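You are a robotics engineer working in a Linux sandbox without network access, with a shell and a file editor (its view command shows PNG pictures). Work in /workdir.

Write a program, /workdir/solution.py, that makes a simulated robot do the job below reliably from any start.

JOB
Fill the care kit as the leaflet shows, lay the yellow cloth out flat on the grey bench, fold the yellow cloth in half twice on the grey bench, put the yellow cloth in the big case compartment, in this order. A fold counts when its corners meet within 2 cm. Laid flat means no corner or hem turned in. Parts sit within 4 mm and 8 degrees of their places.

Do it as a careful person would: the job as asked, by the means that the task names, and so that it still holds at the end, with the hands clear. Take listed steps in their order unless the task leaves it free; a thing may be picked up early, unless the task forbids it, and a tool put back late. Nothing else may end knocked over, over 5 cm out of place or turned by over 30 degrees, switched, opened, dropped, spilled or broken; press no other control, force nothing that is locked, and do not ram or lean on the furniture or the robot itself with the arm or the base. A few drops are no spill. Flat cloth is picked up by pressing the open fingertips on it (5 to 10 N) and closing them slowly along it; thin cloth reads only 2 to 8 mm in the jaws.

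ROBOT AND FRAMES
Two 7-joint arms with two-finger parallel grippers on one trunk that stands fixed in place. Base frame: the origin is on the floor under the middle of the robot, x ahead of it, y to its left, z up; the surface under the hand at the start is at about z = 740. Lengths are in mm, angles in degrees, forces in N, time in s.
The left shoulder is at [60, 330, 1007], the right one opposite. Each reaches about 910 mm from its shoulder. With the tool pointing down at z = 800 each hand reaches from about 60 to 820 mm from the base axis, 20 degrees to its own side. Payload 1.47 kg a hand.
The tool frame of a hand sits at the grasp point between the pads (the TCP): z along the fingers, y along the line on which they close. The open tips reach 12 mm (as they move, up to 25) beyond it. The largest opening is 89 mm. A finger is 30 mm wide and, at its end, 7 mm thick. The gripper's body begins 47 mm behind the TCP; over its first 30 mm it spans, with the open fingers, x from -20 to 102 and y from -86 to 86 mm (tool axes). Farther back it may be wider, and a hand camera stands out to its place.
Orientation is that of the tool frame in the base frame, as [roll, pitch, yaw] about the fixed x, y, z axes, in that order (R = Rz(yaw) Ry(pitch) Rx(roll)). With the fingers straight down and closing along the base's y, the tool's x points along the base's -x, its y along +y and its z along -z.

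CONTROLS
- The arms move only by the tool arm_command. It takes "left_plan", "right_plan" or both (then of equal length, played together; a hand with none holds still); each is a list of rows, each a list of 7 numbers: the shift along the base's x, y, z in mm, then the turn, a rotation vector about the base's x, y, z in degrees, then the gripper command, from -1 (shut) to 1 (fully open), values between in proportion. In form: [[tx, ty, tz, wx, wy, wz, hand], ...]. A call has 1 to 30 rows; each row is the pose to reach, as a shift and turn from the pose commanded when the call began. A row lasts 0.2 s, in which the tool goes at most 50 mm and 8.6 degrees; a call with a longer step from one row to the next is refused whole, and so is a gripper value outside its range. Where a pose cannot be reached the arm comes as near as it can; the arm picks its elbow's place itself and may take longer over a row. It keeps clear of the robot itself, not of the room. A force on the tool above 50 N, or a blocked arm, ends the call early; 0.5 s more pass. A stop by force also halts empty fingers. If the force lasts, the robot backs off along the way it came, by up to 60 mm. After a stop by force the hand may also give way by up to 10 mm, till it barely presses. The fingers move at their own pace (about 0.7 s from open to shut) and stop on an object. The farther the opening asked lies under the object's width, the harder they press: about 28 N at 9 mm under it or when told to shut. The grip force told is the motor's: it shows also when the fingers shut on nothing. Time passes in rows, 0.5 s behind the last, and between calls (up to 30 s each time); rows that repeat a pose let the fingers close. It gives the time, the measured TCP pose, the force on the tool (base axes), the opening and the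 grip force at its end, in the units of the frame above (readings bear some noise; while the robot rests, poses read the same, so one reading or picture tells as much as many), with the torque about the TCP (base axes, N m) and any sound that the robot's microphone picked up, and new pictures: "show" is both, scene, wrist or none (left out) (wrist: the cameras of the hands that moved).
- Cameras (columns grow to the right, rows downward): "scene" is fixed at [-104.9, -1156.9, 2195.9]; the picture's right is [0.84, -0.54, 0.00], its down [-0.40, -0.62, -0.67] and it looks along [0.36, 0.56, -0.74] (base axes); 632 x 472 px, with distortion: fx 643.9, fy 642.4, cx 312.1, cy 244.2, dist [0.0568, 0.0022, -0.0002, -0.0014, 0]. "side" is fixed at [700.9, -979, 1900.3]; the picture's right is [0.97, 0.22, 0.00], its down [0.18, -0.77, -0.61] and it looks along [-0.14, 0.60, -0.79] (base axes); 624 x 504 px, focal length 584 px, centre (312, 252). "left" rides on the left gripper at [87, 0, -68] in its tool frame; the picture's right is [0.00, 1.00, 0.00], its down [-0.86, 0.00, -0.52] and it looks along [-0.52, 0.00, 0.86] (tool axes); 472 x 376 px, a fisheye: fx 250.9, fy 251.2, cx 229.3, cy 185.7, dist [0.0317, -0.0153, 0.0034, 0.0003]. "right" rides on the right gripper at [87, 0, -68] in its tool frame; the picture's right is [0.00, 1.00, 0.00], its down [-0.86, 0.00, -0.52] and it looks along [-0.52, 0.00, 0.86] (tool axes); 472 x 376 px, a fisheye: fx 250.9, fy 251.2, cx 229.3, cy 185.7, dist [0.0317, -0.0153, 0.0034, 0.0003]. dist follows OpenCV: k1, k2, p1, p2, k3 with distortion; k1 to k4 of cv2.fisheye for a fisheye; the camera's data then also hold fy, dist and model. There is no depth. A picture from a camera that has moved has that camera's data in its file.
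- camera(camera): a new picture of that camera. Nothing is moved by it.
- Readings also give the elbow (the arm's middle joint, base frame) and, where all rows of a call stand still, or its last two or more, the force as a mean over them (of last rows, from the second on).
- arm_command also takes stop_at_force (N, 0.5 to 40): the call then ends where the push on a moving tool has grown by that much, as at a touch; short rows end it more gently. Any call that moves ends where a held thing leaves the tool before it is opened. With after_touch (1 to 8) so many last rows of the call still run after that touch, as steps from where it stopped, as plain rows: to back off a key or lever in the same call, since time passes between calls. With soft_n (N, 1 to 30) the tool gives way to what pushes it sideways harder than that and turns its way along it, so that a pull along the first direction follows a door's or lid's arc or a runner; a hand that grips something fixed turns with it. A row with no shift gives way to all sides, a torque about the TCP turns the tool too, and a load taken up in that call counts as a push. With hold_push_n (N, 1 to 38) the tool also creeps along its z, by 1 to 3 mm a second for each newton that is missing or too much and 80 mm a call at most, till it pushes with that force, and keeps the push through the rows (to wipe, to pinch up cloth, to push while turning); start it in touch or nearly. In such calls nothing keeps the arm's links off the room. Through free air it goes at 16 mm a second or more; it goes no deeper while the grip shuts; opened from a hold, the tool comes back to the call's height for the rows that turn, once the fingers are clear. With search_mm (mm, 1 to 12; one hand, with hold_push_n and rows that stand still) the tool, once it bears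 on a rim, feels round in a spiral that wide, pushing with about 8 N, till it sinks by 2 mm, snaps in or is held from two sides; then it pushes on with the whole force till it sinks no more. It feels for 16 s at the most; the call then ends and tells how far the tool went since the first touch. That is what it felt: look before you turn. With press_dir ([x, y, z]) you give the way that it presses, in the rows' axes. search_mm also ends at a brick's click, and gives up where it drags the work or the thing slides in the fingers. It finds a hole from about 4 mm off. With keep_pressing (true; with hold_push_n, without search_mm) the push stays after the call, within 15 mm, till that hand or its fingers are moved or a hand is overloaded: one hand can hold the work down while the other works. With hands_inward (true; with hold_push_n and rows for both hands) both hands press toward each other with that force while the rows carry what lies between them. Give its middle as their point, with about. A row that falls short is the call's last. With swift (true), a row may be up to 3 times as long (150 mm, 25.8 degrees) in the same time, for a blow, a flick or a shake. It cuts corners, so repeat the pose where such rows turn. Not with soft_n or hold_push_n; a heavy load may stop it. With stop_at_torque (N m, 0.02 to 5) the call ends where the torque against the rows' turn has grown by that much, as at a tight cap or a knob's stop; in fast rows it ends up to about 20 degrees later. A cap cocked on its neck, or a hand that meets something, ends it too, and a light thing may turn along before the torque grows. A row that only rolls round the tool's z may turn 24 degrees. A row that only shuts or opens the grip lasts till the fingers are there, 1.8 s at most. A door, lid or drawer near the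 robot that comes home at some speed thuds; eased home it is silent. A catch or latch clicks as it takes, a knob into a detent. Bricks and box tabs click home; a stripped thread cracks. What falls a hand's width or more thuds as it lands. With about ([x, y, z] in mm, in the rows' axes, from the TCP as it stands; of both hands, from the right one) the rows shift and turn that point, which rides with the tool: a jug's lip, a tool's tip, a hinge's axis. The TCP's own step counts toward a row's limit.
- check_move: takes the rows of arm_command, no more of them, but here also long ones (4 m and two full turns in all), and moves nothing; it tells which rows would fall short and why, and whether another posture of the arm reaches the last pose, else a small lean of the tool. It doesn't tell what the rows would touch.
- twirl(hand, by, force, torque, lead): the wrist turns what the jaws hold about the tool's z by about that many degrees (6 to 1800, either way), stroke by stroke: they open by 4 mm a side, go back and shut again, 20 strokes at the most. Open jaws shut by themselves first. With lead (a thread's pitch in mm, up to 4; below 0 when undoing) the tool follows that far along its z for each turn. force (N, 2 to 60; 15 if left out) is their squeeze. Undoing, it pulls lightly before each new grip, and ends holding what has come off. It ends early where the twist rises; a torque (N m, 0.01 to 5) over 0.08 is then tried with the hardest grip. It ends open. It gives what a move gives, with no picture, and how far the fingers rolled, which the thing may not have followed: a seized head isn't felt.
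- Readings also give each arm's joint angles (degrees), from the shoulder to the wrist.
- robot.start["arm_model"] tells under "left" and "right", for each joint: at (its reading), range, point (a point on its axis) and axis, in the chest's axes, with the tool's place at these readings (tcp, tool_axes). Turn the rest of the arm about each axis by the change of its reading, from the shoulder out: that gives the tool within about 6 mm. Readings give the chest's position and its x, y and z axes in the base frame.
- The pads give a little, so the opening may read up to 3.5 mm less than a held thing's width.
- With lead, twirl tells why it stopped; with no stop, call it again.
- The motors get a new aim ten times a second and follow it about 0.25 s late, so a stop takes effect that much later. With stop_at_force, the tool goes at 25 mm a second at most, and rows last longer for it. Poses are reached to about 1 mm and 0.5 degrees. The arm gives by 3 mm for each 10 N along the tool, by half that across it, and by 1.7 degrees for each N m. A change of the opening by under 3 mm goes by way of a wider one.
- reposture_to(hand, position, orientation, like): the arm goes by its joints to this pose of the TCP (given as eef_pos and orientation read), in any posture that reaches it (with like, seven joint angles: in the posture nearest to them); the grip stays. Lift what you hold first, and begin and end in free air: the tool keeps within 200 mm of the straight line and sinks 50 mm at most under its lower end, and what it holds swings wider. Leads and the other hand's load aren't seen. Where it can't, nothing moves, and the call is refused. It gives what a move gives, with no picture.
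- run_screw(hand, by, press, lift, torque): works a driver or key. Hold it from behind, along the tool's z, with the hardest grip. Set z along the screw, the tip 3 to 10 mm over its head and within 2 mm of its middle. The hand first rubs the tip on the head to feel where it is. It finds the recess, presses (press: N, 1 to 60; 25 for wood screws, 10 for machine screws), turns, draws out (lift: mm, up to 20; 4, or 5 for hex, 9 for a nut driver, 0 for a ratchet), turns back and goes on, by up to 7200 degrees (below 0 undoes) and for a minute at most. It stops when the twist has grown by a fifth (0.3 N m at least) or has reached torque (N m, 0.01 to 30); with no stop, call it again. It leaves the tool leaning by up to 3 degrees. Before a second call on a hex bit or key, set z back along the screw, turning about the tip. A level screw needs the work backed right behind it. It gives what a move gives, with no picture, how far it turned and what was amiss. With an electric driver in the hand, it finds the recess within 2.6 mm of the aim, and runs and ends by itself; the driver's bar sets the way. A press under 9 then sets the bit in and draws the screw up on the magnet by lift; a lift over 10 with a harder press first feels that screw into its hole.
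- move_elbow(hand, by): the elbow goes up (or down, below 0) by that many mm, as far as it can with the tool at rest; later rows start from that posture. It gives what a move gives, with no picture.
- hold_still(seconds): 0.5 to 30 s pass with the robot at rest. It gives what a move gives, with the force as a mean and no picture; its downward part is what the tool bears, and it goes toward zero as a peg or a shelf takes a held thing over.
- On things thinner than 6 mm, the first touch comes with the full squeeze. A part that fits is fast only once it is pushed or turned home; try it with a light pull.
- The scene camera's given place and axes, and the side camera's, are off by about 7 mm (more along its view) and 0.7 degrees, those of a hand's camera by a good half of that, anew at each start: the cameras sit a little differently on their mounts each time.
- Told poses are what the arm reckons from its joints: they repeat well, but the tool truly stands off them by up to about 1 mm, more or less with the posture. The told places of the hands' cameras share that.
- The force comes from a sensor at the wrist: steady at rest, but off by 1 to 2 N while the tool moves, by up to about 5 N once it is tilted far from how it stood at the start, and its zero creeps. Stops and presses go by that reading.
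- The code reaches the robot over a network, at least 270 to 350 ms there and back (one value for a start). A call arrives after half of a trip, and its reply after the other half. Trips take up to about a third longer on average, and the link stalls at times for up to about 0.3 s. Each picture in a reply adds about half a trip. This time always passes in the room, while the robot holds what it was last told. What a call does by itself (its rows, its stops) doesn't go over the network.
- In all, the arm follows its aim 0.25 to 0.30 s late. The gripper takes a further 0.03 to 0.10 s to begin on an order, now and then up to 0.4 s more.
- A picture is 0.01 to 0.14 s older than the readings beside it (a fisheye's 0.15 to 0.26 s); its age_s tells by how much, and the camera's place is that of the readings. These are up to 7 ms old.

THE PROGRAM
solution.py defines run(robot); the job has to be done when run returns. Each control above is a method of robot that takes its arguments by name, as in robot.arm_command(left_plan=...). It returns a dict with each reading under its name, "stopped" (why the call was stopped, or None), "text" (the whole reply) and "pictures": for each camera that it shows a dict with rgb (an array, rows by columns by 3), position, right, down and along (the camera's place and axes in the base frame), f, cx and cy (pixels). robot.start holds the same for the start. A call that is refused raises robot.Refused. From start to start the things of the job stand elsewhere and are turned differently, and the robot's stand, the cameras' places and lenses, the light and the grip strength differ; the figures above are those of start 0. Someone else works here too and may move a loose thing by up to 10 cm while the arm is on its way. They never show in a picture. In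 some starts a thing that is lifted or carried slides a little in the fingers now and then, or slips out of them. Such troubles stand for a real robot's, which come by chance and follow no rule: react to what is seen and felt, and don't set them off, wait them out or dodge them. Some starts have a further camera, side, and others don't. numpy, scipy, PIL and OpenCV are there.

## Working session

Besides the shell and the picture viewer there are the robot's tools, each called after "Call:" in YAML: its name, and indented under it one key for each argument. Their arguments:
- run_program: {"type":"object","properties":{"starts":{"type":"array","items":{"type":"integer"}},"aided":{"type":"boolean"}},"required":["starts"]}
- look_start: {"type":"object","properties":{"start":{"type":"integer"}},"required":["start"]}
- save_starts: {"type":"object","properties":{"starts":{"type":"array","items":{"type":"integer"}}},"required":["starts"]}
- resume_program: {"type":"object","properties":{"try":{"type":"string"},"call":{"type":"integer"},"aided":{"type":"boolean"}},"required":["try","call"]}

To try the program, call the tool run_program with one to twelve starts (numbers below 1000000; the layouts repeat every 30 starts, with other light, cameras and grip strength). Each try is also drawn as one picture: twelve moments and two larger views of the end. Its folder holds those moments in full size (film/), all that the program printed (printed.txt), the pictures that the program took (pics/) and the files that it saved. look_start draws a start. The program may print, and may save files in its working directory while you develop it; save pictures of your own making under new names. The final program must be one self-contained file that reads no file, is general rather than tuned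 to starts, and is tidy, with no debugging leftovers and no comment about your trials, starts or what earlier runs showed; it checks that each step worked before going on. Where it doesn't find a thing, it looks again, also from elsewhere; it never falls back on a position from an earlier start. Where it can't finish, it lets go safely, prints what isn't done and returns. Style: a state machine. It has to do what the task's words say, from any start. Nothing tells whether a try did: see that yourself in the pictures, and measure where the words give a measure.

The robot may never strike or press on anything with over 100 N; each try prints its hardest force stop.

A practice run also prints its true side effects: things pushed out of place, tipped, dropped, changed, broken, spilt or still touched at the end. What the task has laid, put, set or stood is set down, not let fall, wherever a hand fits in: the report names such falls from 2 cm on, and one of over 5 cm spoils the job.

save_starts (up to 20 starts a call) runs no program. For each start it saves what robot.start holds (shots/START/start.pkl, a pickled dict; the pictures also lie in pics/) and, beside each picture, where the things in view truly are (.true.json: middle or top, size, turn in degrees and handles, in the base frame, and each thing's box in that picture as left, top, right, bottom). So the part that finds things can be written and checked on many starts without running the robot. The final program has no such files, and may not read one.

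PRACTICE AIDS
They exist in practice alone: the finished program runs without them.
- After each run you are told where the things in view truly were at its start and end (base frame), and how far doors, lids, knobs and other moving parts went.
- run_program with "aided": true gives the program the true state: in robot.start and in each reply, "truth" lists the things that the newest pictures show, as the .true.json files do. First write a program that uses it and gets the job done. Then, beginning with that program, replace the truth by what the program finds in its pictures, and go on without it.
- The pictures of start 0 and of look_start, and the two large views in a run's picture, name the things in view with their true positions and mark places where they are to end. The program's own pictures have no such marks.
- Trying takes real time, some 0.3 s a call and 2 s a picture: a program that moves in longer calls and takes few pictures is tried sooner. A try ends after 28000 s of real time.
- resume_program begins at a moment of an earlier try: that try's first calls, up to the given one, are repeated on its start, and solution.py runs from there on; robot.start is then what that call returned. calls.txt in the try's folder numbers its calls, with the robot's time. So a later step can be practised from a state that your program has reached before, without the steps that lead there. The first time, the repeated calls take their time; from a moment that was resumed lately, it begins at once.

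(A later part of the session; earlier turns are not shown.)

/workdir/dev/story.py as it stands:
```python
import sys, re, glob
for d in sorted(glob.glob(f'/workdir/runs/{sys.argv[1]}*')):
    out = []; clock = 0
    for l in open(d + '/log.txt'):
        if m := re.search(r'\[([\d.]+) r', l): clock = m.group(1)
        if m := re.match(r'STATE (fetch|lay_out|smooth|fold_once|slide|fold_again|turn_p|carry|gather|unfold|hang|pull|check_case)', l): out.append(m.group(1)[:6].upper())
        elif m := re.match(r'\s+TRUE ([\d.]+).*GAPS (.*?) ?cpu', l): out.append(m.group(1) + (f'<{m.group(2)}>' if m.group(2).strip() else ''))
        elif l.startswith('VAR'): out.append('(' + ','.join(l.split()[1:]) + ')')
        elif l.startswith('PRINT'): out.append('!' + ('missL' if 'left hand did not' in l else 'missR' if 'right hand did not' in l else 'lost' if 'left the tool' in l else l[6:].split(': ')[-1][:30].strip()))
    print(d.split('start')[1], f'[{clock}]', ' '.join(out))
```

Call:
run_program:
  starts: [0,2,3,5,6,8,10,13,14,18,21,25]
  aided: true

```text
start 0: the program ran to its end; ended at 564 s after 206 calls; force stops 0; side effects: care cloth is still touched; picture: runs/045_start0/film.png
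truly, at the start (base frame, mm): wax tin middle [499.0, -196.0, 760.0], turned 71.0 degrees; round sponge middle [502.0, -603.0, 761.0], turned -96.0 degrees; oil bottle middle [573.0, -247.0, 790.0], turned 93.0 degrees; grease tub middle [509.0, -367.0, 770.0], turned 22.0 degrees; paint bottle middle [597.0, -495.0, 777.0], turned 13.0 degrees; saddle brush middle [669.0, -324.0, 756.0], turned -92.0 degrees; yellow cloth middle [426.0, 172.0, 757.0], its own corners [[300.0, 163.0, 742.0], [402.0, 167.0, 741.0], [568.0, 227.0, 741.0], [397.0, 110.0, 741.0]], 26% lying open; grey bench top [585.0, -200.0, 740.0], turned -90.0 degrees; big case compartment top [343.0, -337.0, 757.0], turned -90.0 degrees; care kit work board middle [415.0, -400.0, 746.0], turned -90.0 degrees; care kit case middle [343.0, -400.0, 767.0], turned -90.0 degrees
truly, at the end (base frame, mm): wax tin middle [499.0, -196.0, 760.0], turned 71.0 degrees; round sponge middle [502.0, -603.0, 761.0], turned -96.0 degrees; oil bottle middle [573.0, -247.0, 790.0], turned 93.0 degrees; grease tub middle [509.0, -367.0, 770.0], turned 22.0 degrees; paint bottle middle [597.0, -495.0, 777.0], turned 13.0 degrees; saddle brush middle [669.0, -324.0, 756.0], turned -92.0 degrees; yellow cloth middle [220.0, 27.0, 937.0], its own corners [[238.0, 131.0, 1043.0], [226.0, -117.0, 1039.0], [198.0, -126.0, 789.0], [195.0, 153.0, 793.0]], 8% lying open; grey bench top [585.0, -200.0, 740.0], turned -90.0 degrees; big case compartment top [343.0, -337.0, 757.0], turned -90.0 degrees

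start 2: the program ran to its end; ended at 563 s after 230 calls; force stops 0; side effects: care cloth is still touched; picture: runs/045_start2/film.png
truly, at the start (base frame, mm): wax tin middle [739.0, -155.0, 762.0], turned -131.0 degrees; round sponge middle [652.0, -281.0, 767.0], turned -105.0 degrees; oil bottle middle [670.0, -553.0, 778.0], turned -104.0 degrees; grease tub middle [712.0, -294.0, 770.0], turned 9.0 degrees; paint bottle middle [743.0, -492.0, 777.0], turned -168.0 degrees; saddle brush middle [729.0, -410.0, 768.0], turned 60.0 degrees; yellow cloth middle [667.0, 245.0, 756.0], its own corners [[567.0, 182.0, 741.0], [652.0, 223.0, 740.0], [778.0, 366.0, 741.0], [702.0, 161.0, 741.0]], 28% lying open; grey bench top [735.0, -150.0, 740.0], turned -90.0 degrees; big case compartment top [493.0, -287.0, 757.0], turned -90.0 degrees; care kit case middle [493.0, -350.0, 767.0], turned -90.0 degrees; care kit work board middle [565.0, -350.0, 746.0], turned -90.0 degrees; care kit leaflet middle [911.0, -353.0, 873.0], turned -89.0 degrees
truly, at the end (base frame, mm): wax tin middle [739.0, -155.0, 762.0], turned -131.0 degrees; round sponge middle [652.0, -281.0, 767.0], turned -105.0 degrees; oil bottle middle [670.0, -553.0, 778.0], turned -104.0 degrees; grease tub middle [712.0, -294.0, 770.0], turned 9.0 degrees; paint bottle middle [743.0, -492.0, 777.0], turned -168.0 degrees; saddle brush middle [729.0, -410.0, 768.0], turned 60.0 degrees; yellow cloth middle [455.0, 93.0, 779.0], its own corners [[336.0, 122.0, 741.0], [583.0, 177.0, 741.0], [436.0, 185.0, 835.0], [437.0, -67.0, 836.0]], 36% lying open; grey bench top [735.0, -150.0, 740.0], turned -90.0 degrees; big case compartment top [493.0, -287.0, 757.0], turned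 -90.0 degrees; care kit work board middle [565.0, -350.0, 746.0], turned -90.0 degrees; care kit case middle [493.0, -350.0, 767.0], turned -90.0 degrees

start 3: the program ran to its end; ended at 560 s after 229 calls; force stops 0; side effects: none; picture: runs/045_start3/film.png
truly, at the start (base frame, mm): wax tin middle [533.0, -95.0, 765.0], turned 174.0 degrees; round sponge middle [491.0, -457.0, 755.0], turned -22.0 degrees; oil bottle middle [550.0, -432.0, 790.0], turned 93.0 degrees; grease tub middle [639.0, -154.0, 758.0], turned -89.0 degrees; paint bottle middle [477.0, -335.0, 777.0], turned 71.0 degrees; saddle brush middle [576.0, -334.0, 768.0], turned 103.0 degrees; yellow cloth middle [539.0, 314.0, 758.0], its own corners [[412.0, 306.0, 742.0], [515.0, 314.0, 741.0], [658.0, 398.0, 741.0], [546.0, 247.0, 741.0]], 25% lying open; grey bench top [585.0, -50.0, 740.0], turned -90.0 degrees; big case compartment top [343.0, -187.0, 757.0], turned -90.0 degrees; care kit work board middle [415.0, -250.0, 746.0], turned -90.0 degrees; care kit case middle [343.0, -250.0, 767.0], turned -90.0 degrees; care kit leaflet middle [766.0, -254.0, 873.0], turned -94.0 degrees
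truly, at the end (base frame, mm): wax tin middle [533.0, -95.0, 765.0], turned 174.0 degrees; round sponge middle [491.0, -457.0, 755.0], turned -22.0 degrees; oil bottle middle [550.0, -432.0, 790.0], turned 93.0 degrees; grease tub middle [639.0, -154.0, 758.0], turned -89.0 degrees; paint bottle middle [477.0, -335.0, 777.0], turned 71.0 degrees; saddle brush middle [576.0, -334.0, 768.0], turned 103.0 degrees; yellow cloth middle [341.0, 477.0, 739.0], its own corners [[274.0, 324.0, 746.0], [263.0, 617.0, 716.0], [264.0, 615.0, 712.0], [268.0, 324.0, 741.0]], 49% lying open; grey bench top [585.0, -50.0, 740.0], turned -90.0 degrees; big case compartment top [343.0, -187.0, 757.0], turned -90.0 degrees; care kit work board middle [415.0, -250.0, 746.0], turned -90.0 degrees; care kit case middle [343.0, -250.0, 767.0], turned -90.0 degrees; care kit leaflet middle [766.0, -254.0, 873.0], turned -94.0 degrees

start 5: the program ran to its end; ended at 565 s after 228 calls; force stops 0; side effects: care cloth is still touched; picture: runs/045_start5/film.png
truly, at the start (base frame, mm): wax tin middle [540.0, -28.0, 753.0], turned -110.0 degrees; round sponge middle [612.0, -126.0, 762.0], turned 171.0 degrees; oil bottle middle [548.0, -485.0, 778.0], turned 65.0 degrees; grease tub middle [508.0, -368.0, 770.0], turned -171.0 degrees; paint bottle middle [474.0, -457.0, 765.0], turned 141.0 degrees; saddle brush middle [532.0, -237.0, 768.0], turned 177.0 degrees; yellow cloth middle [500.0, 364.0, 757.0], its own corners [[380.0, 367.0, 741.0], [478.0, 355.0, 741.0], [642.0, 427.0, 741.0], [497.0, 283.0, 740.0]], 27% lying open; grey bench top [585.0, -50.0, 740.0], turned -90.0 degrees; big case compartment top [343.0, -187.0, 757.0], turned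 -90.0 degrees; care kit work board middle [415.0, -250.0, 746.0], turned -90.0 degrees; care kit case middle [343.0, -250.0, 767.0], turned -90.0 degrees; care kit leaflet middle [769.0, -227.0, 873.0], turned -86.0 degrees
truly, at the end (base frame, mm): wax tin middle [548.0, -38.0, 753.0], turned -117.0 degrees; round sponge middle [612.0, -126.0, 762.0], turned 171.0 degrees; oil bottle middle [548.0, -485.0, 778.0], turned 65.0 degrees; grease tub middle [508.0, -368.0, 770.0], turned -171.0 degrees; paint bottle middle [474.0, -457.0, 765.0], turned 141.0 degrees; saddle brush middle [532.0, -237.0, 768.0], turned 177.0 degrees; yellow cloth middle [451.0, 178.0, 742.0], its own corners [[287.0, 320.0, 748.0], [565.0, 338.0, 740.0], [593.0, 26.0, 740.0], [319.0, 12.0, 741.0]], 90% lying open; grey bench top [585.0, -50.0, 740.0], turned -90.0 degrees; big case compartment top [343.0, -187.0, 757.0], turned -90.0 degrees; care kit leaflet middle [769.0, -227.0, 873.0], turned -86.0 degrees; care kit work board middle [415.0, -250.0, 746.0], turned -90.0 degrees; care kit case middle [343.0, -250.0, 767.0], turned -90.0 degrees

start 6: the program ran to its end; ended at 561 s after 215 calls; force stops 0; side effects: none; picture: runs/045_start6/film.png
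truly, at the start (base frame, mm): wax tin middle [528.0, -167.0, 765.0], turned 108.0 degrees; round sponge middle [522.0, -251.0, 767.0], turned -178.0 degrees; oil bottle middle [486.0, -462.0, 790.0], turned 59.0 degrees; grease tub middle [581.0, -248.0, 770.0], turned 63.0 degrees; paint bottle middle [591.0, -313.0, 777.0], turned -32.0 degrees; saddle brush middle [577.0, -424.0, 768.0], turned -14.0 degrees; yellow cloth middle [458.0, 273.0, 758.0], its own corners [[339.0, 258.0, 741.0], [446.0, 262.0, 741.0], [582.0, 349.0, 741.0], [474.0, 198.0, 741.0]], 24% lying open; grey bench top [585.0, -150.0, 740.0], turned -90.0 degrees; big case compartment top [343.0, -287.0, 757.0], turned -90.0 degrees; care kit work board middle [415.0, -350.0, 746.0], turned -90.0 degrees; care kit case middle [343.0, -350.0, 767.0], turned -90.0 degrees
truly, at the end (base frame, mm): wax tin middle [528.0, -167.0, 765.0], turned 108.0 degrees; round sponge middle [522.0, -251.0, 767.0], turned -178.0 degrees; oil bottle middle [486.0, -462.0, 790.0], turned 59.0 degrees; grease tub middle [581.0, -248.0, 770.0], turned 63.0 degrees; paint bottle middle [591.0, -313.0, 777.0], turned -32.0 degrees; saddle brush middle [577.0, -424.0, 768.0], turned -14.0 degrees; yellow cloth middle [439.0, 68.0, 741.0], its own corners [[288.0, -91.0, 743.0], [534.0, -86.0, 748.0], [539.0, 227.0, 746.0], [288.0, 223.0, 741.0]], 89% lying open; grey bench top [585.0, -150.0, 740.0], turned -90.0 degrees; big case compartment top [343.0, -287.0, 757.0], turned -90.0 degrees; care kit work board middle [415.0, -350.0, 746.0], turned -90.0 degrees; care kit case middle [343.0, -350.0, 767.0], turned -90.0 degrees; care kit leaflet middle [774.0, -333.0, 873.0], turned -95.0 degrees

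start 8: the program ran to its end; ended at 561 s after 230 calls; force stops 0; side effects: care cloth is still touched; picture: runs/045_start8/film.png
truly, at the start (base frame, mm): wax tin middle [686.0, -68.0, 765.0], turned -92.0 degrees; round sponge middle [600.0, -298.0, 767.0], turned 11.0 degrees; oil bottle middle [624.0, -371.0, 790.0], turned 21.0 degrees; grease tub middle [631.0, 6.0, 763.0], turned -131.0 degrees; paint bottle middle [706.0, -410.0, 765.0], turned 83.0 degrees; saddle brush middle [673.0, -200.0, 768.0], turned -90.0 degrees; yellow cloth middle [552.0, 353.0, 755.0], its own corners [[439.0, 361.0, 741.0], [529.0, 346.0, 741.0], [670.0, 416.0, 741.0], [541.0, 265.0, 741.0]], 26% lying open; grey bench top [685.0, 0.0, 740.0], turned -90.0 degrees; big case compartment top [443.0, -137.0, 757.0], turned -90.0 degrees
truly, at the end (base frame, mm): wax tin middle [686.0, -68.0, 765.0], turned -92.0 degrees; round sponge middle [600.0, -298.0, 767.0], turned 11.0 degrees; oil bottle middle [624.0, -371.0, 790.0], turned 21.0 degrees; grease tub middle [631.0, 6.0, 763.0], turned -131.0 degrees; paint bottle middle [706.0, -410.0, 765.0], turned 83.0 degrees; saddle brush middle [673.0, -200.0, 768.0], turned -90.0 degrees; yellow cloth middle [283.0, 222.0, 827.0], its own corners [[290.0, 66.0, 755.0], [300.0, 380.0, 762.0], [273.0, 378.0, 757.0], [278.0, 64.0, 758.0]], 10% lying open; grey bench top [685.0, 0.0, 740.0], turned -90.0 degrees; big case compartment top [443.0, -137.0, 757.0], turned -90.0 degrees; care kit case middle [443.0, -200.0, 767.0], turned -90.0 degrees; care kit work board middle [515.0, -200.0, 746.0], turned -90.0 degrees

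start 10: the program ran to its end; ended at 561 s after 225 calls; force stops 0; side effects: none; picture: runs/045_start10/film.png
truly, at the start (base frame, mm): wax tin middle [615.0, -125.0, 765.0], turned -90.0 degrees; round sponge middle [606.0, -307.0, 767.0], turned -127.0 degrees; oil bottle middle [698.0, -165.0, 790.0], turned -48.0 degrees; grease tub middle [649.0, -45.0, 758.0], turned -24.0 degrees; paint bottle middle [615.0, -400.0, 777.0], turned 165.0 degrees; saddle brush middle [673.0, -250.0, 768.0], turned -90.0 degrees; yellow cloth middle [592.0, 375.0, 759.0], its own corners [[476.0, 339.0, 741.0], [569.0, 355.0, 741.0], [711.0, 487.0, 743.0], [573.0, 340.0, 752.0]], 22% lying open; grey bench top [685.0, -50.0, 740.0], turned -90.0 degrees; big case compartment top [443.0, -187.0, 757.0], turned -90.0 degrees; care kit case middle [443.0, -250.0, 767.0], turned -90.0 degrees
truly, at the end (base frame, mm): wax tin middle [615.0, -125.0, 765.0], turned -90.0 degrees; round sponge middle [606.0, -307.0, 767.0], turned -127.0 degrees; oil bottle middle [698.0, -165.0, 790.0], turned -48.0 degrees; grease tub middle [649.0, -45.0, 758.0], turned -24.0 degrees; paint bottle middle [615.0, -400.0, 777.0], turned 165.0 degrees; saddle brush middle [673.0, -250.0, 768.0], turned -90.0 degrees; yellow cloth middle [546.0, 171.0, 742.0], its own corners [[661.0, 72.0, 750.0], [594.0, 345.0, 741.0], [358.0, 268.0, 744.0], [448.0, -14.0, 741.0]], 85% lying open; grey bench top [685.0, -50.0, 740.0], turned -90.0 degrees; big case compartment top [443.0, -187.0, 757.0], turned -90.0 degrees; care kit case middle [443.0, -250.0, 767.0], turned -90.0 degrees; care kit work board middle [515.0, -250.0, 746.0], turned -90.0 degrees

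start 13: the program ran to its end; ended at 560 s after 202 calls; force stops 0; side effects: none; picture: runs/045_start13/film.png
truly, at the start (base frame, mm): wax tin middle [580.0, -214.0, 765.0], turned -155.0 degrees; round sponge middle [579.0, -560.0, 755.0], turned -27.0 degrees; oil bottle middle [540.0, -455.0, 790.0], turned -54.0 degrees; grease tub middle [501.0, -306.0, 770.0], turned 134.0 degrees; paint bottle middle [626.0, -478.0, 752.0], turned 88.0 degrees; saddle brush middle [578.0, -323.0, 768.0], turned -78.0 degrees; yellow cloth middle [520.0, 283.0, 762.0], its own corners [[404.0, 265.0, 741.0], [515.0, 280.0, 740.0], [612.0, 372.0, 741.0], [484.0, 254.0, 788.0]], 21% lying open; grey bench top [585.0, -150.0, 740.0], turned -90.0 degrees; big case compartment top [343.0, -287.0, 757.0], turned -90.0 degrees; care kit work board middle [415.0, -350.0, 746.0], turned -90.0 degrees; care kit leaflet middle [766.0, -364.0, 873.0], turned -87.0 degrees; care kit case middle [343.0, -350.0, 767.0], turned -90.0 degrees
truly, at the end (base frame, mm): wax tin middle [580.0, -214.0, 765.0], turned -155.0 degrees; round sponge middle [579.0, -560.0, 755.0], turned -27.0 degrees; oil bottle middle [540.0, -455.0, 790.0], turned -54.0 degrees; grease tub middle [501.0, -306.0, 770.0], turned 134.0 degrees; paint bottle middle [626.0, -478.0, 752.0], turned 88.0 degrees; saddle brush middle [578.0, -323.0, 768.0], turned -78.0 degrees; yellow cloth middle [440.0, 97.0, 744.0], its own corners [[579.0, -40.0, 747.0], [288.0, -36.0, 744.0], [360.0, 196.0, 750.0], [558.0, 215.0, 741.0]], 67% lying open; grey bench top [585.0, -150.0, 740.0], turned -90.0 degrees; big case compartment top [343.0, -287.0, 757.0], turned -90.0 degrees; care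 kit work board middle [415.0, -350.0, 746.0], turned -90.0 degrees; care kit case middle [343.0, -350.0, 767.0], turned -90.0 degrees; care kit leaflet middle [766.0, -364.0, 873.0], turned -87.0 degrees

start 14: the program ran to its end; ended at 560 s after 216 calls; force stops 0; side effects: none; picture: runs/045_start14/film.png
truly, at the start (base frame, mm): wax tin middle [556.0, -84.0, 753.0], turned -60.0 degrees; round sponge middle [505.0, -260.0, 767.0], turned -90.0 degrees; oil bottle middle [544.0, -516.0, 778.0], turned 144.0 degrees; grease tub middle [581.0, -246.0, 770.0], turned 42.0 degrees; paint bottle middle [596.0, -518.0, 765.0], turned -32.0 degrees; saddle brush middle [563.0, -356.0, 768.0], turned 104.0 degrees; yellow cloth middle [493.0, 317.0, 758.0], its own corners [[370.0, 306.0, 741.0], [480.0, 315.0, 740.0], [590.0, 396.0, 741.0], [469.0, 352.0, 753.0]], 24% lying open; grey bench top [585.0, -100.0, 740.0], turned -90.0 degrees; big case compartment top [343.0, -237.0, 757.0], turned -90.0 degrees; care kit case middle [343.0, -300.0, 767.0], turned -90.0 degrees; care kit work board middle [415.0, -300.0, 746.0], turned -90.0 degrees; care kit leaflet middle [765.0, -281.0, 873.0], turned -100.0 degrees
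truly, at the end (base frame, mm): wax tin middle [543.0, -88.0, 753.0], turned -34.0 degrees; round sponge middle [505.0, -260.0, 767.0], turned -90.0 degrees; oil bottle middle [544.0, -516.0, 778.0], turned 144.0 degrees; grease tub middle [581.0, -246.0, 770.0], turned 42.0 degrees; paint bottle middle [596.0, -518.0, 765.0], turned -32.0 degrees; saddle brush middle [563.0, -356.0, 768.0], turned 104.0 degrees; yellow cloth middle [429.0, 80.0, 742.0], its own corners [[262.0, 208.0, 743.0], [550.0, 248.0, 744.0], [589.0, -52.0, 741.0], [338.0, -48.0, 741.0]], 91% lying open; grey bench top [585.0, -100.0, 740.0], turned -90.0 degrees; big case compartment top [343.0, -237.0, 757.0], turned -90.0 degrees; care kit leaflet middle [765.0, -281.0, 873.0], turned -100.0 degrees; care kit work board middle [415.0, -300.0, 746.0], turned -90.0 degrees; care kit case middle [343.0, -300.0, 767.0], turned -90.0 degrees

start 18: the program ran to its end; ended at 563 s after 218 calls; force stops 0; side effects: care cloth is still touched; picture: runs/045_start18/film.png
truly, at the start (base frame, mm): wax tin middle [565.0, -125.0, 765.0], turned -90.0 degrees; round sponge middle [577.0, -224.0, 767.0], turned 101.0 degrees; oil bottle middle [634.0, -204.0, 790.0], turned 20.0 degrees; grease tub middle [609.0, -473.0, 758.0], turned -83.0 degrees; paint bottle middle [594.0, -21.0, 752.0], turned -3.0 degrees; saddle brush middle [572.0, -315.0, 768.0], turned -180.0 degrees; yellow cloth middle [480.0, 348.0, 760.0], its own corners [[379.0, 286.0, 741.0], [464.0, 339.0, 741.0], [580.0, 461.0, 741.0], [465.0, 305.0, 760.0]], 23% lying open; grey bench top [635.0, -50.0, 740.0], turned -90.0 degrees; big case compartment top [393.0, -187.0, 757.0], turned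 -90.0 degrees
truly, at the end (base frame, mm): wax tin middle [565.0, -125.0, 765.0], turned -90.0 degrees; round sponge middle [577.0, -224.0, 767.0], turned 101.0 degrees; oil bottle middle [634.0, -204.0, 790.0], turned 20.0 degrees; grease tub middle [609.0, -473.0, 758.0], turned -83.0 degrees; paint bottle middle [589.0, -32.0, 752.0], turned 124.0 degrees; saddle brush middle [572.0, -315.0, 768.0], turned -180.0 degrees; yellow cloth middle [495.0, 139.0, 742.0], its own corners [[580.0, 13.0, 741.0], [401.0, -7.0, 740.0], [353.0, 276.0, 740.0], [623.0, 312.0, 741.0]], 81% lying open; grey bench top [635.0, -50.0, 740.0], turned -90.0 degrees; big case compartment top [393.0, -187.0, 757.0], turned -90.0 degrees; care kit work board middle [465.0, -250.0, 746.0], turned -90.0 degrees; care kit case middle [393.0, -250.0, 767.0], turned -90.0 degrees; care kit leaflet middle [814.0, -221.0, 873.0], turned -83.0 degrees

start 21: the program ran to its end; ended at 561 s after 221 calls; force stops 0; side effects: none; picture: runs/045_start21/film.png
truly, at the start (base frame, mm): wax tin middle [565.0, -175.0, 765.0], turned -90.0 degrees; round sponge middle [544.0, -83.0, 755.0], turned 103.0 degrees; oil bottle middle [633.0, -537.0, 755.0], turned -174.0 degrees; grease tub middle [542.0, -468.0, 770.0], turned 81.0 degrees; paint bottle middle [630.0, -166.0, 777.0], turned -107.0 degrees; saddle brush middle [577.0, -234.0, 768.0], turned 179.0 degrees; yellow cloth middle [513.0, 282.0, 760.0], its own corners [[418.0, 224.0, 741.0], [502.0, 265.0, 740.0], [571.0, 411.0, 741.0], [509.0, 238.0, 750.0]], 18% lying open; grey bench top [635.0, -100.0, 740.0], turned -90.0 degrees; big case compartment top [393.0, -237.0, 757.0], turned -90.0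 degrees; care kit case middle [393.0, -300.0, 767.0], turned -90.0 degrees; care kit work board middle [465.0, -300.0, 746.0], turned -90.0 degrees
truly, at the end (base frame, mm): wax tin middle [565.0, -175.0, 765.0], turned -90.0 degrees; round sponge middle [548.0, -94.0, 755.0], turned 101.0 degrees; oil bottle middle [633.0, -537.0, 755.0], turned -174.0 degrees; grease tub middle [542.0, -468.0, 770.0], turned 81.0 degrees; paint bottle middle [630.0, -166.0, 777.0], turned -107.0 degrees; saddle brush middle [577.0, -234.0, 768.0], turned 179.0 degrees; yellow cloth middle [549.0, 72.0, 742.0], its own corners [[666.0, -75.0, 741.0], [678.0, 212.0, 750.0], [379.0, 209.0, 744.0], [434.0, -79.0, 741.0]], 87% lying open; grey bench top [635.0, -100.0, 740.0], turned -90.0 degrees; big case compartment top [393.0, -237.0, 757.0], turned -90.0 degrees; care kit leaflet middle [832.0, -316.0, 873.0], turned -89.0 degrees; care kit work board middle [465.0, -300.0, 746.0], turned -90.0 degrees; care kit case middle [393.0, -300.0, 767.0], turned -90.0 degrees

start 25: the program ran to its end; ended at 562 s after 236 calls; force stops 0; side effects: care cloth is still touched; picture: runs/045_start25/film.png
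truly, at the start (base frame, mm): wax tin middle [499.0, -96.0, 765.0], turned -166.0 degrees; round sponge middle [505.0, -210.0, 767.0], turned -90.0 degrees; oil bottle middle [576.0, -479.0, 778.0], turned -178.0 degrees; grease tub middle [585.0, -157.0, 770.0], turned 63.0 degrees; paint bottle middle [506.0, -463.0, 752.0], turned 174.0 degrees; saddle brush middle [621.0, -265.0, 756.0], turned -85.0 degrees; yellow cloth middle [459.0, 304.0, 759.0], its own corners [[354.0, 242.0, 741.0], [439.0, 294.0, 741.0], [529.0, 440.0, 741.0], [490.0, 216.0, 741.0]], 29% lying open; grey bench top [585.0, -50.0, 740.0], turned -90.0 degrees; big case compartment top [343.0, -187.0, 757.0], turned -90.0 degrees; care kit work board middle [415.0, -250.0, 746.0], turned -90.0 degrees; care kit case middle [343.0, -250.0, 767.0], turned -90.0 degrees; care kit leaflet middle [758.0, -267.0, 873.0], turned -92.0 degrees
truly, at the end (base frame, mm): wax tin middle [499.0, -96.0, 765.0], turned -166.0 degrees; round sponge middle [505.0, -210.0, 767.0], turned -90.0 degrees; oil bottle middle [576.0, -479.0, 778.0], turned -178.0 degrees; grease tub middle [585.0, -157.0, 770.0], turned 63.0 degrees; paint bottle middle [506.0, -463.0, 752.0], turned 174.0 degrees; saddle brush middle [621.0, -265.0, 756.0], turned -85.0 degrees; yellow cloth middle [453.0, 162.0, 744.0], its own corners [[544.0, 16.0, 760.0], [544.0, 328.0, 759.0], [308.0, 313.0, 749.0], [330.0, 18.0, 753.0]], 78% lying open; grey bench top [585.0, -50.0, 740.0], turned -90.0 degrees; big case compartment top [343.0, -187.0, 757.0], turned -90.0 degrees; care kit work board middle [415.0, -250.0, 746.0], turned -90.0 degrees; care kit leaflet middle [758.0, -267.0, 873.0], turned -92.0 degrees; care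 kit case middle [343.0, -250.0, 767.0], turned -90.0 degrees
```

```bash
cd /workdir; export OMP_NUM_THREADS=1; python3 dev/story.py 045; python3 dev/steps.py 045_start0,045_start2,045_start3,045_start5 "True" 56
```

```text
0 [560.0] 0.26<13:57> FETCH !missL 0.29 FETCH !missL 0.29 FETCH !missL 0.29 LAY_OU (BOy,323) 0.36 LAY_OU (BOh,330) 0.55 LAY_OU (AOy,264) 0.77 LAY_OU (AOy,284) 0.87 SMOOTH 0.88 SMOOTH 0.88 SMOOTH 0.89 SMOOTH 0.9 SMOOTH 0.89 SMOOTH 0.9 LAY_OU !CRASH Traceback (most recent c
10 [558.0] 0.22<13:19> FETCH 0.26<13:58> FETCH 0.3 LAY_OU !missR 0.33 LAY_OU !missR 0.32 LAY_OU (APy,304) 0.55 LAY_OU (BPy,260) 0.78 SMOOTH 0.79 SMOOTH 0.79 SMOOTH 0.86 SMOOTH 0.83 SMOOTH 0.87 SMOOTH 0.85 LAY_OU !missR 0.82 LAY_OU !missR !CRASH Traceback (most recent c
13 [557.4] 0.21 LAY_OU (BOy,318) 0.35<13:37> LAY_OU (BOy,276) 0.85 SMOOTH 0.9 SMOOTH 0.88 SMOOTH 0.9 SMOOTH 0.88 SMOOTH 0.88 SMOOTH 0.88 LAY_OU (APh,257) 0.82 LAY_OU (AOy,248) 0.76 SMOOTH 0.71 LAY_OU (AOh,255) 0.7 LAY_OU !missL !CRASH Traceback (most recent c
14 [558.8] 0.24<13:40> FETCH 0.25 LAY_OU !missR 0.27 LAY_OU (AOy,331) 0.56 LAY_OU (BPy,284) 0.84 SMOOTH 0.83 SMOOTH 0.82 SMOOTH 0.81 SMOOTH 0.8 SMOOTH 0.81 SMOOTH 0.79 LAY_OU (AOh,258) 0.81 SMOOTH 0.83 SMOOTH 0.9 SMOOTH 0.94 SMOOTH 0.93 LAY_OU !missR !CRASH Traceback (most recent c
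18 [558.3] 0.23<13:38> FETCH 0.27 FETCH 0.24 LAY_OU (BPy,273) 0.39<13:50> LAY_OU (AOh,270) 0.4 LAY_OU (BPy,209) 0.33 LAY_OU (BOh,278) 0.77 SMOOTH 0.93 SMOOTH 0.93 SMOOTH 0.96 SMOOTH 0.95 SMOOTH 0.96 SMOOTH 0.95 LAY_OU (APh,268) 0.89 LAY_OU (BOh,269) 0.82 LAY_OU !CRASH Traceback (most recent c
2 [558.3] 0.28 FETCH 0.59 FETCH !missL 0.56 FETCH 0.6 FETCH !missL 0.57 GATHER !no corner of the cloth can be 0.57 LAY_OU (AOy,305) 0.58 LAY_OU (APy,287) 0.88 SMOOTH 0.88 SMOOTH 0.9 SMOOTH 0.88 SMOOTH 0.91 SMOOTH 0.87 SMOOTH 0.88 LAY_OU !missR 0.88 LAY_OU !CRASH Traceback (most recent c
21 [559.4] 0.18<13:29> LAY_OU (BPy,329) 0.57 LAY_OU (APy,292) 0.83 SMOOTH 0.82 LAY_OU !missR 0.83 SMOOTH 0.84 SMOOTH 0.83 SMOOTH 0.84 SMOOTH 0.84 SMOOTH 0.86 LAY_OU !missR 0.84 LAY_OU (APh,252) 0.81 LAY_OU (BPh,311) 0.83 SMOOTH 0.82 SMOOTH 0.88 SMOOTH !CRASH Traceback (most recent c
25 [557.5] 0.29 FETCH 0.53 LAY_OU !missR 0.5 LAY_OU (BPh,280) 0.87 SMOOTH 0.94 SMOOTH 0.98 SMOOTH 0.97 SMOOTH 0.97 SMOOTH 0.96 SMOOTH 0.97 LAY_OU (APy,281) 0.87 SMOOTH 0.88 SMOOTH 0.87 SMOOTH 0.86 SMOOTH 0.86 SMOOTH 0.87 SMOOTH 0.86 LAY_OU !CRASH Traceback (most recent c
3 [558.6] 0.25 FETCH 0.57 LAY_OU (AOh,281) 0.89 SMOOTH 0.98 SMOOTH 0.99 SMOOTH 0.97 SMOOTH 1.0 FOLD_O 0.52<03:4 12:1> SLIDE 0.48<03:4 12:2> LAY_OU !the left hand fell short 0.48<03:4 12:2> LAY_OU !the left hand fell short 0.48<03:4 12:2> LAY_OU !the left hand fell short 0.48<03:4 12:2> FETCH !missL 0.49<03:5 12:3> LAY_OU !missL 0.48<03:10 12:3> FETCH !missL 0.48<03:8 12:4> FETCH !missL !CRASH Traceback (most recent c
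5 [556.8] 0.27 FETCH 0.26 LAY_OU (APh,319) 0.44<13:12> LAY_OU !missR 0.45<13:9> LAY_OU (BOh,330) 0.4<13:6> LAY_OU (APy,279) 0.33<13:27> FETCH 0.28<13:27> LAY_OU (AOy,267) 0.46<13:17> GATHER !no corner of the cloth can be 0.46<13:17> LAY_OU (AOh,264) 0.81 SMOOTH 0.98 SMOOTH 0.98 SMOOTH 0.98 SMOOTH 0.98 SMOOTH 0.98 SMOOTH 0.98 LAY_OU !CRASH Traceback (most recent c
6 [558.3] 0.24 LAY_OU (AOy,254) 0.31 LAY_OU (APy,246) 0.74 LAY_OU (BOy,291) 0.88 SMOOTH 0.89 SMOOTH 0.9 SMOOTH 0.9 SMOOTH 0.89 SMOOTH 0.91 SMOOTH 0.89 LAY_OU (AOh,285) 0.83 SMOOTH 0.89 LAY_OU (BPy,289) 0.87 SMOOTH 0.88 SMOOTH 0.9 SMOOTH !CRASH Traceback (most recent c
8 [557.3] 0.26 FETCH 0.52 LAY_OU (BOh,278) 0.91 SMOOTH 0.92 SMOOTH 0.95 SMOOTH 0.97 SMOOTH 0.97 SMOOTH 0.94 SMOOTH 0.94 LAY_OU (BOy,285) 0.86 SMOOTH 0.82 SMOOTH 0.8 SMOOTH 0.81 SMOOTH 0.82 SMOOTH 0.8 SMOOTH 0.8 LAY_OU (APh,283) 0.97 SMOOTH 1.0 FOLD_O !CRASH Traceback (most recent c
```

View /workdir/v/a.png

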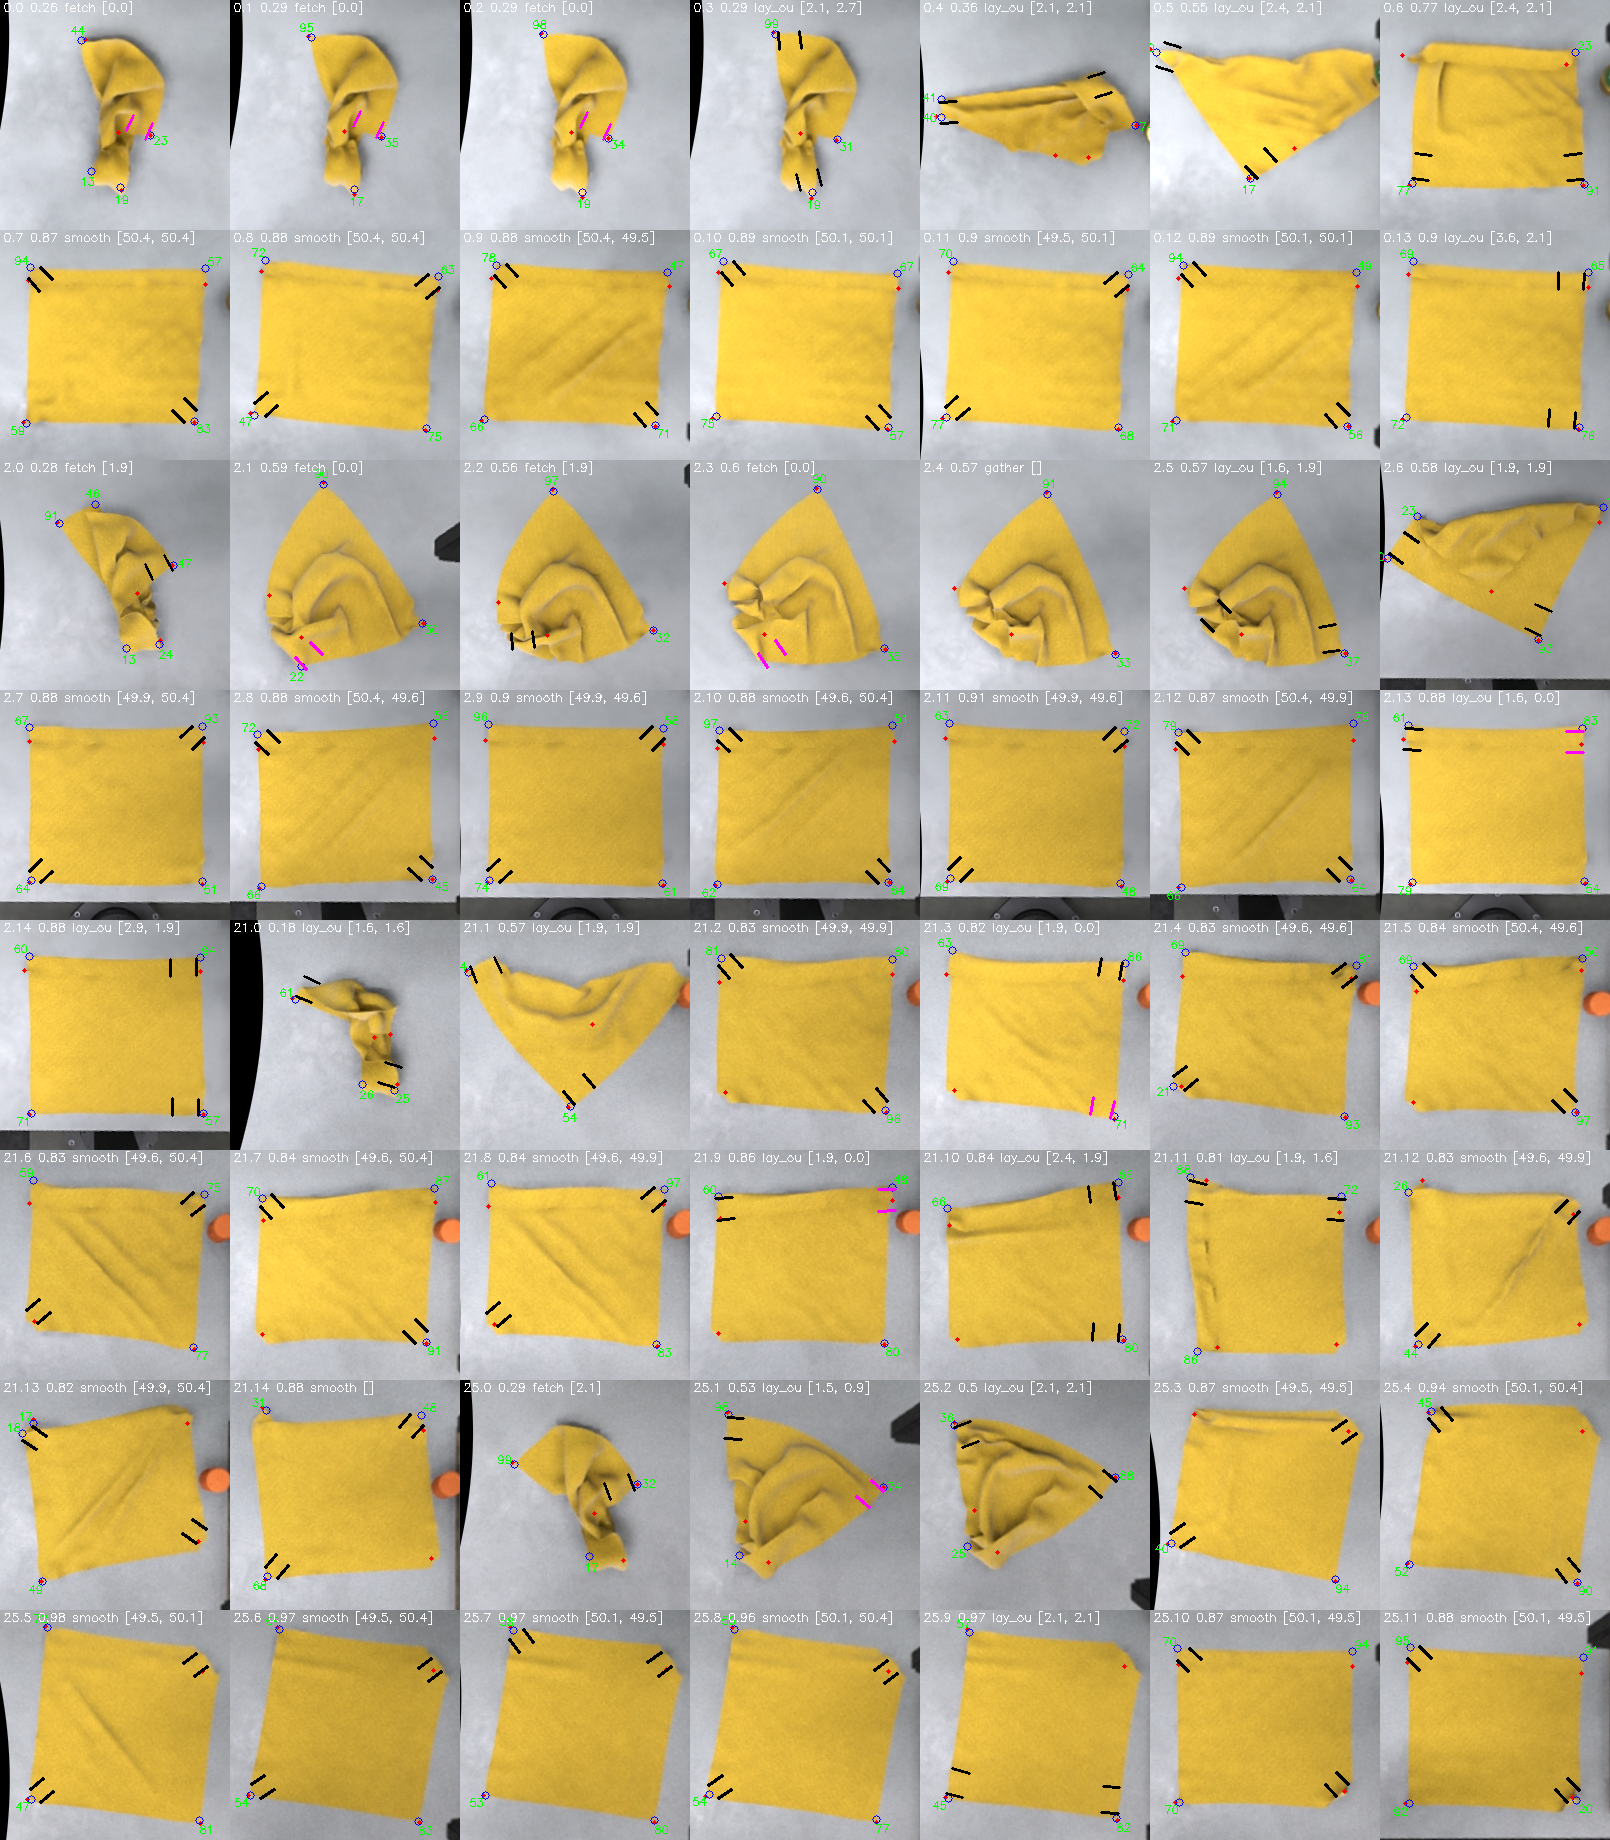

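```bash
cd /workdir; export OMP_NUM_THREADS=1; python3 dev/steps.py 045_start3,045_start5,045_start8,045_start18,045_start14 "not(r['run'].endswith('t3') and r['n']>7) and not (r['act']=='smooth' and r['n'] in {'5':(11,12,13),'8':(6,11,12,13,14),'18':(10,11),'14':(6,7,8,9),'3':()}[r['run'][9:]])" 63
```

```text
(no output)
```

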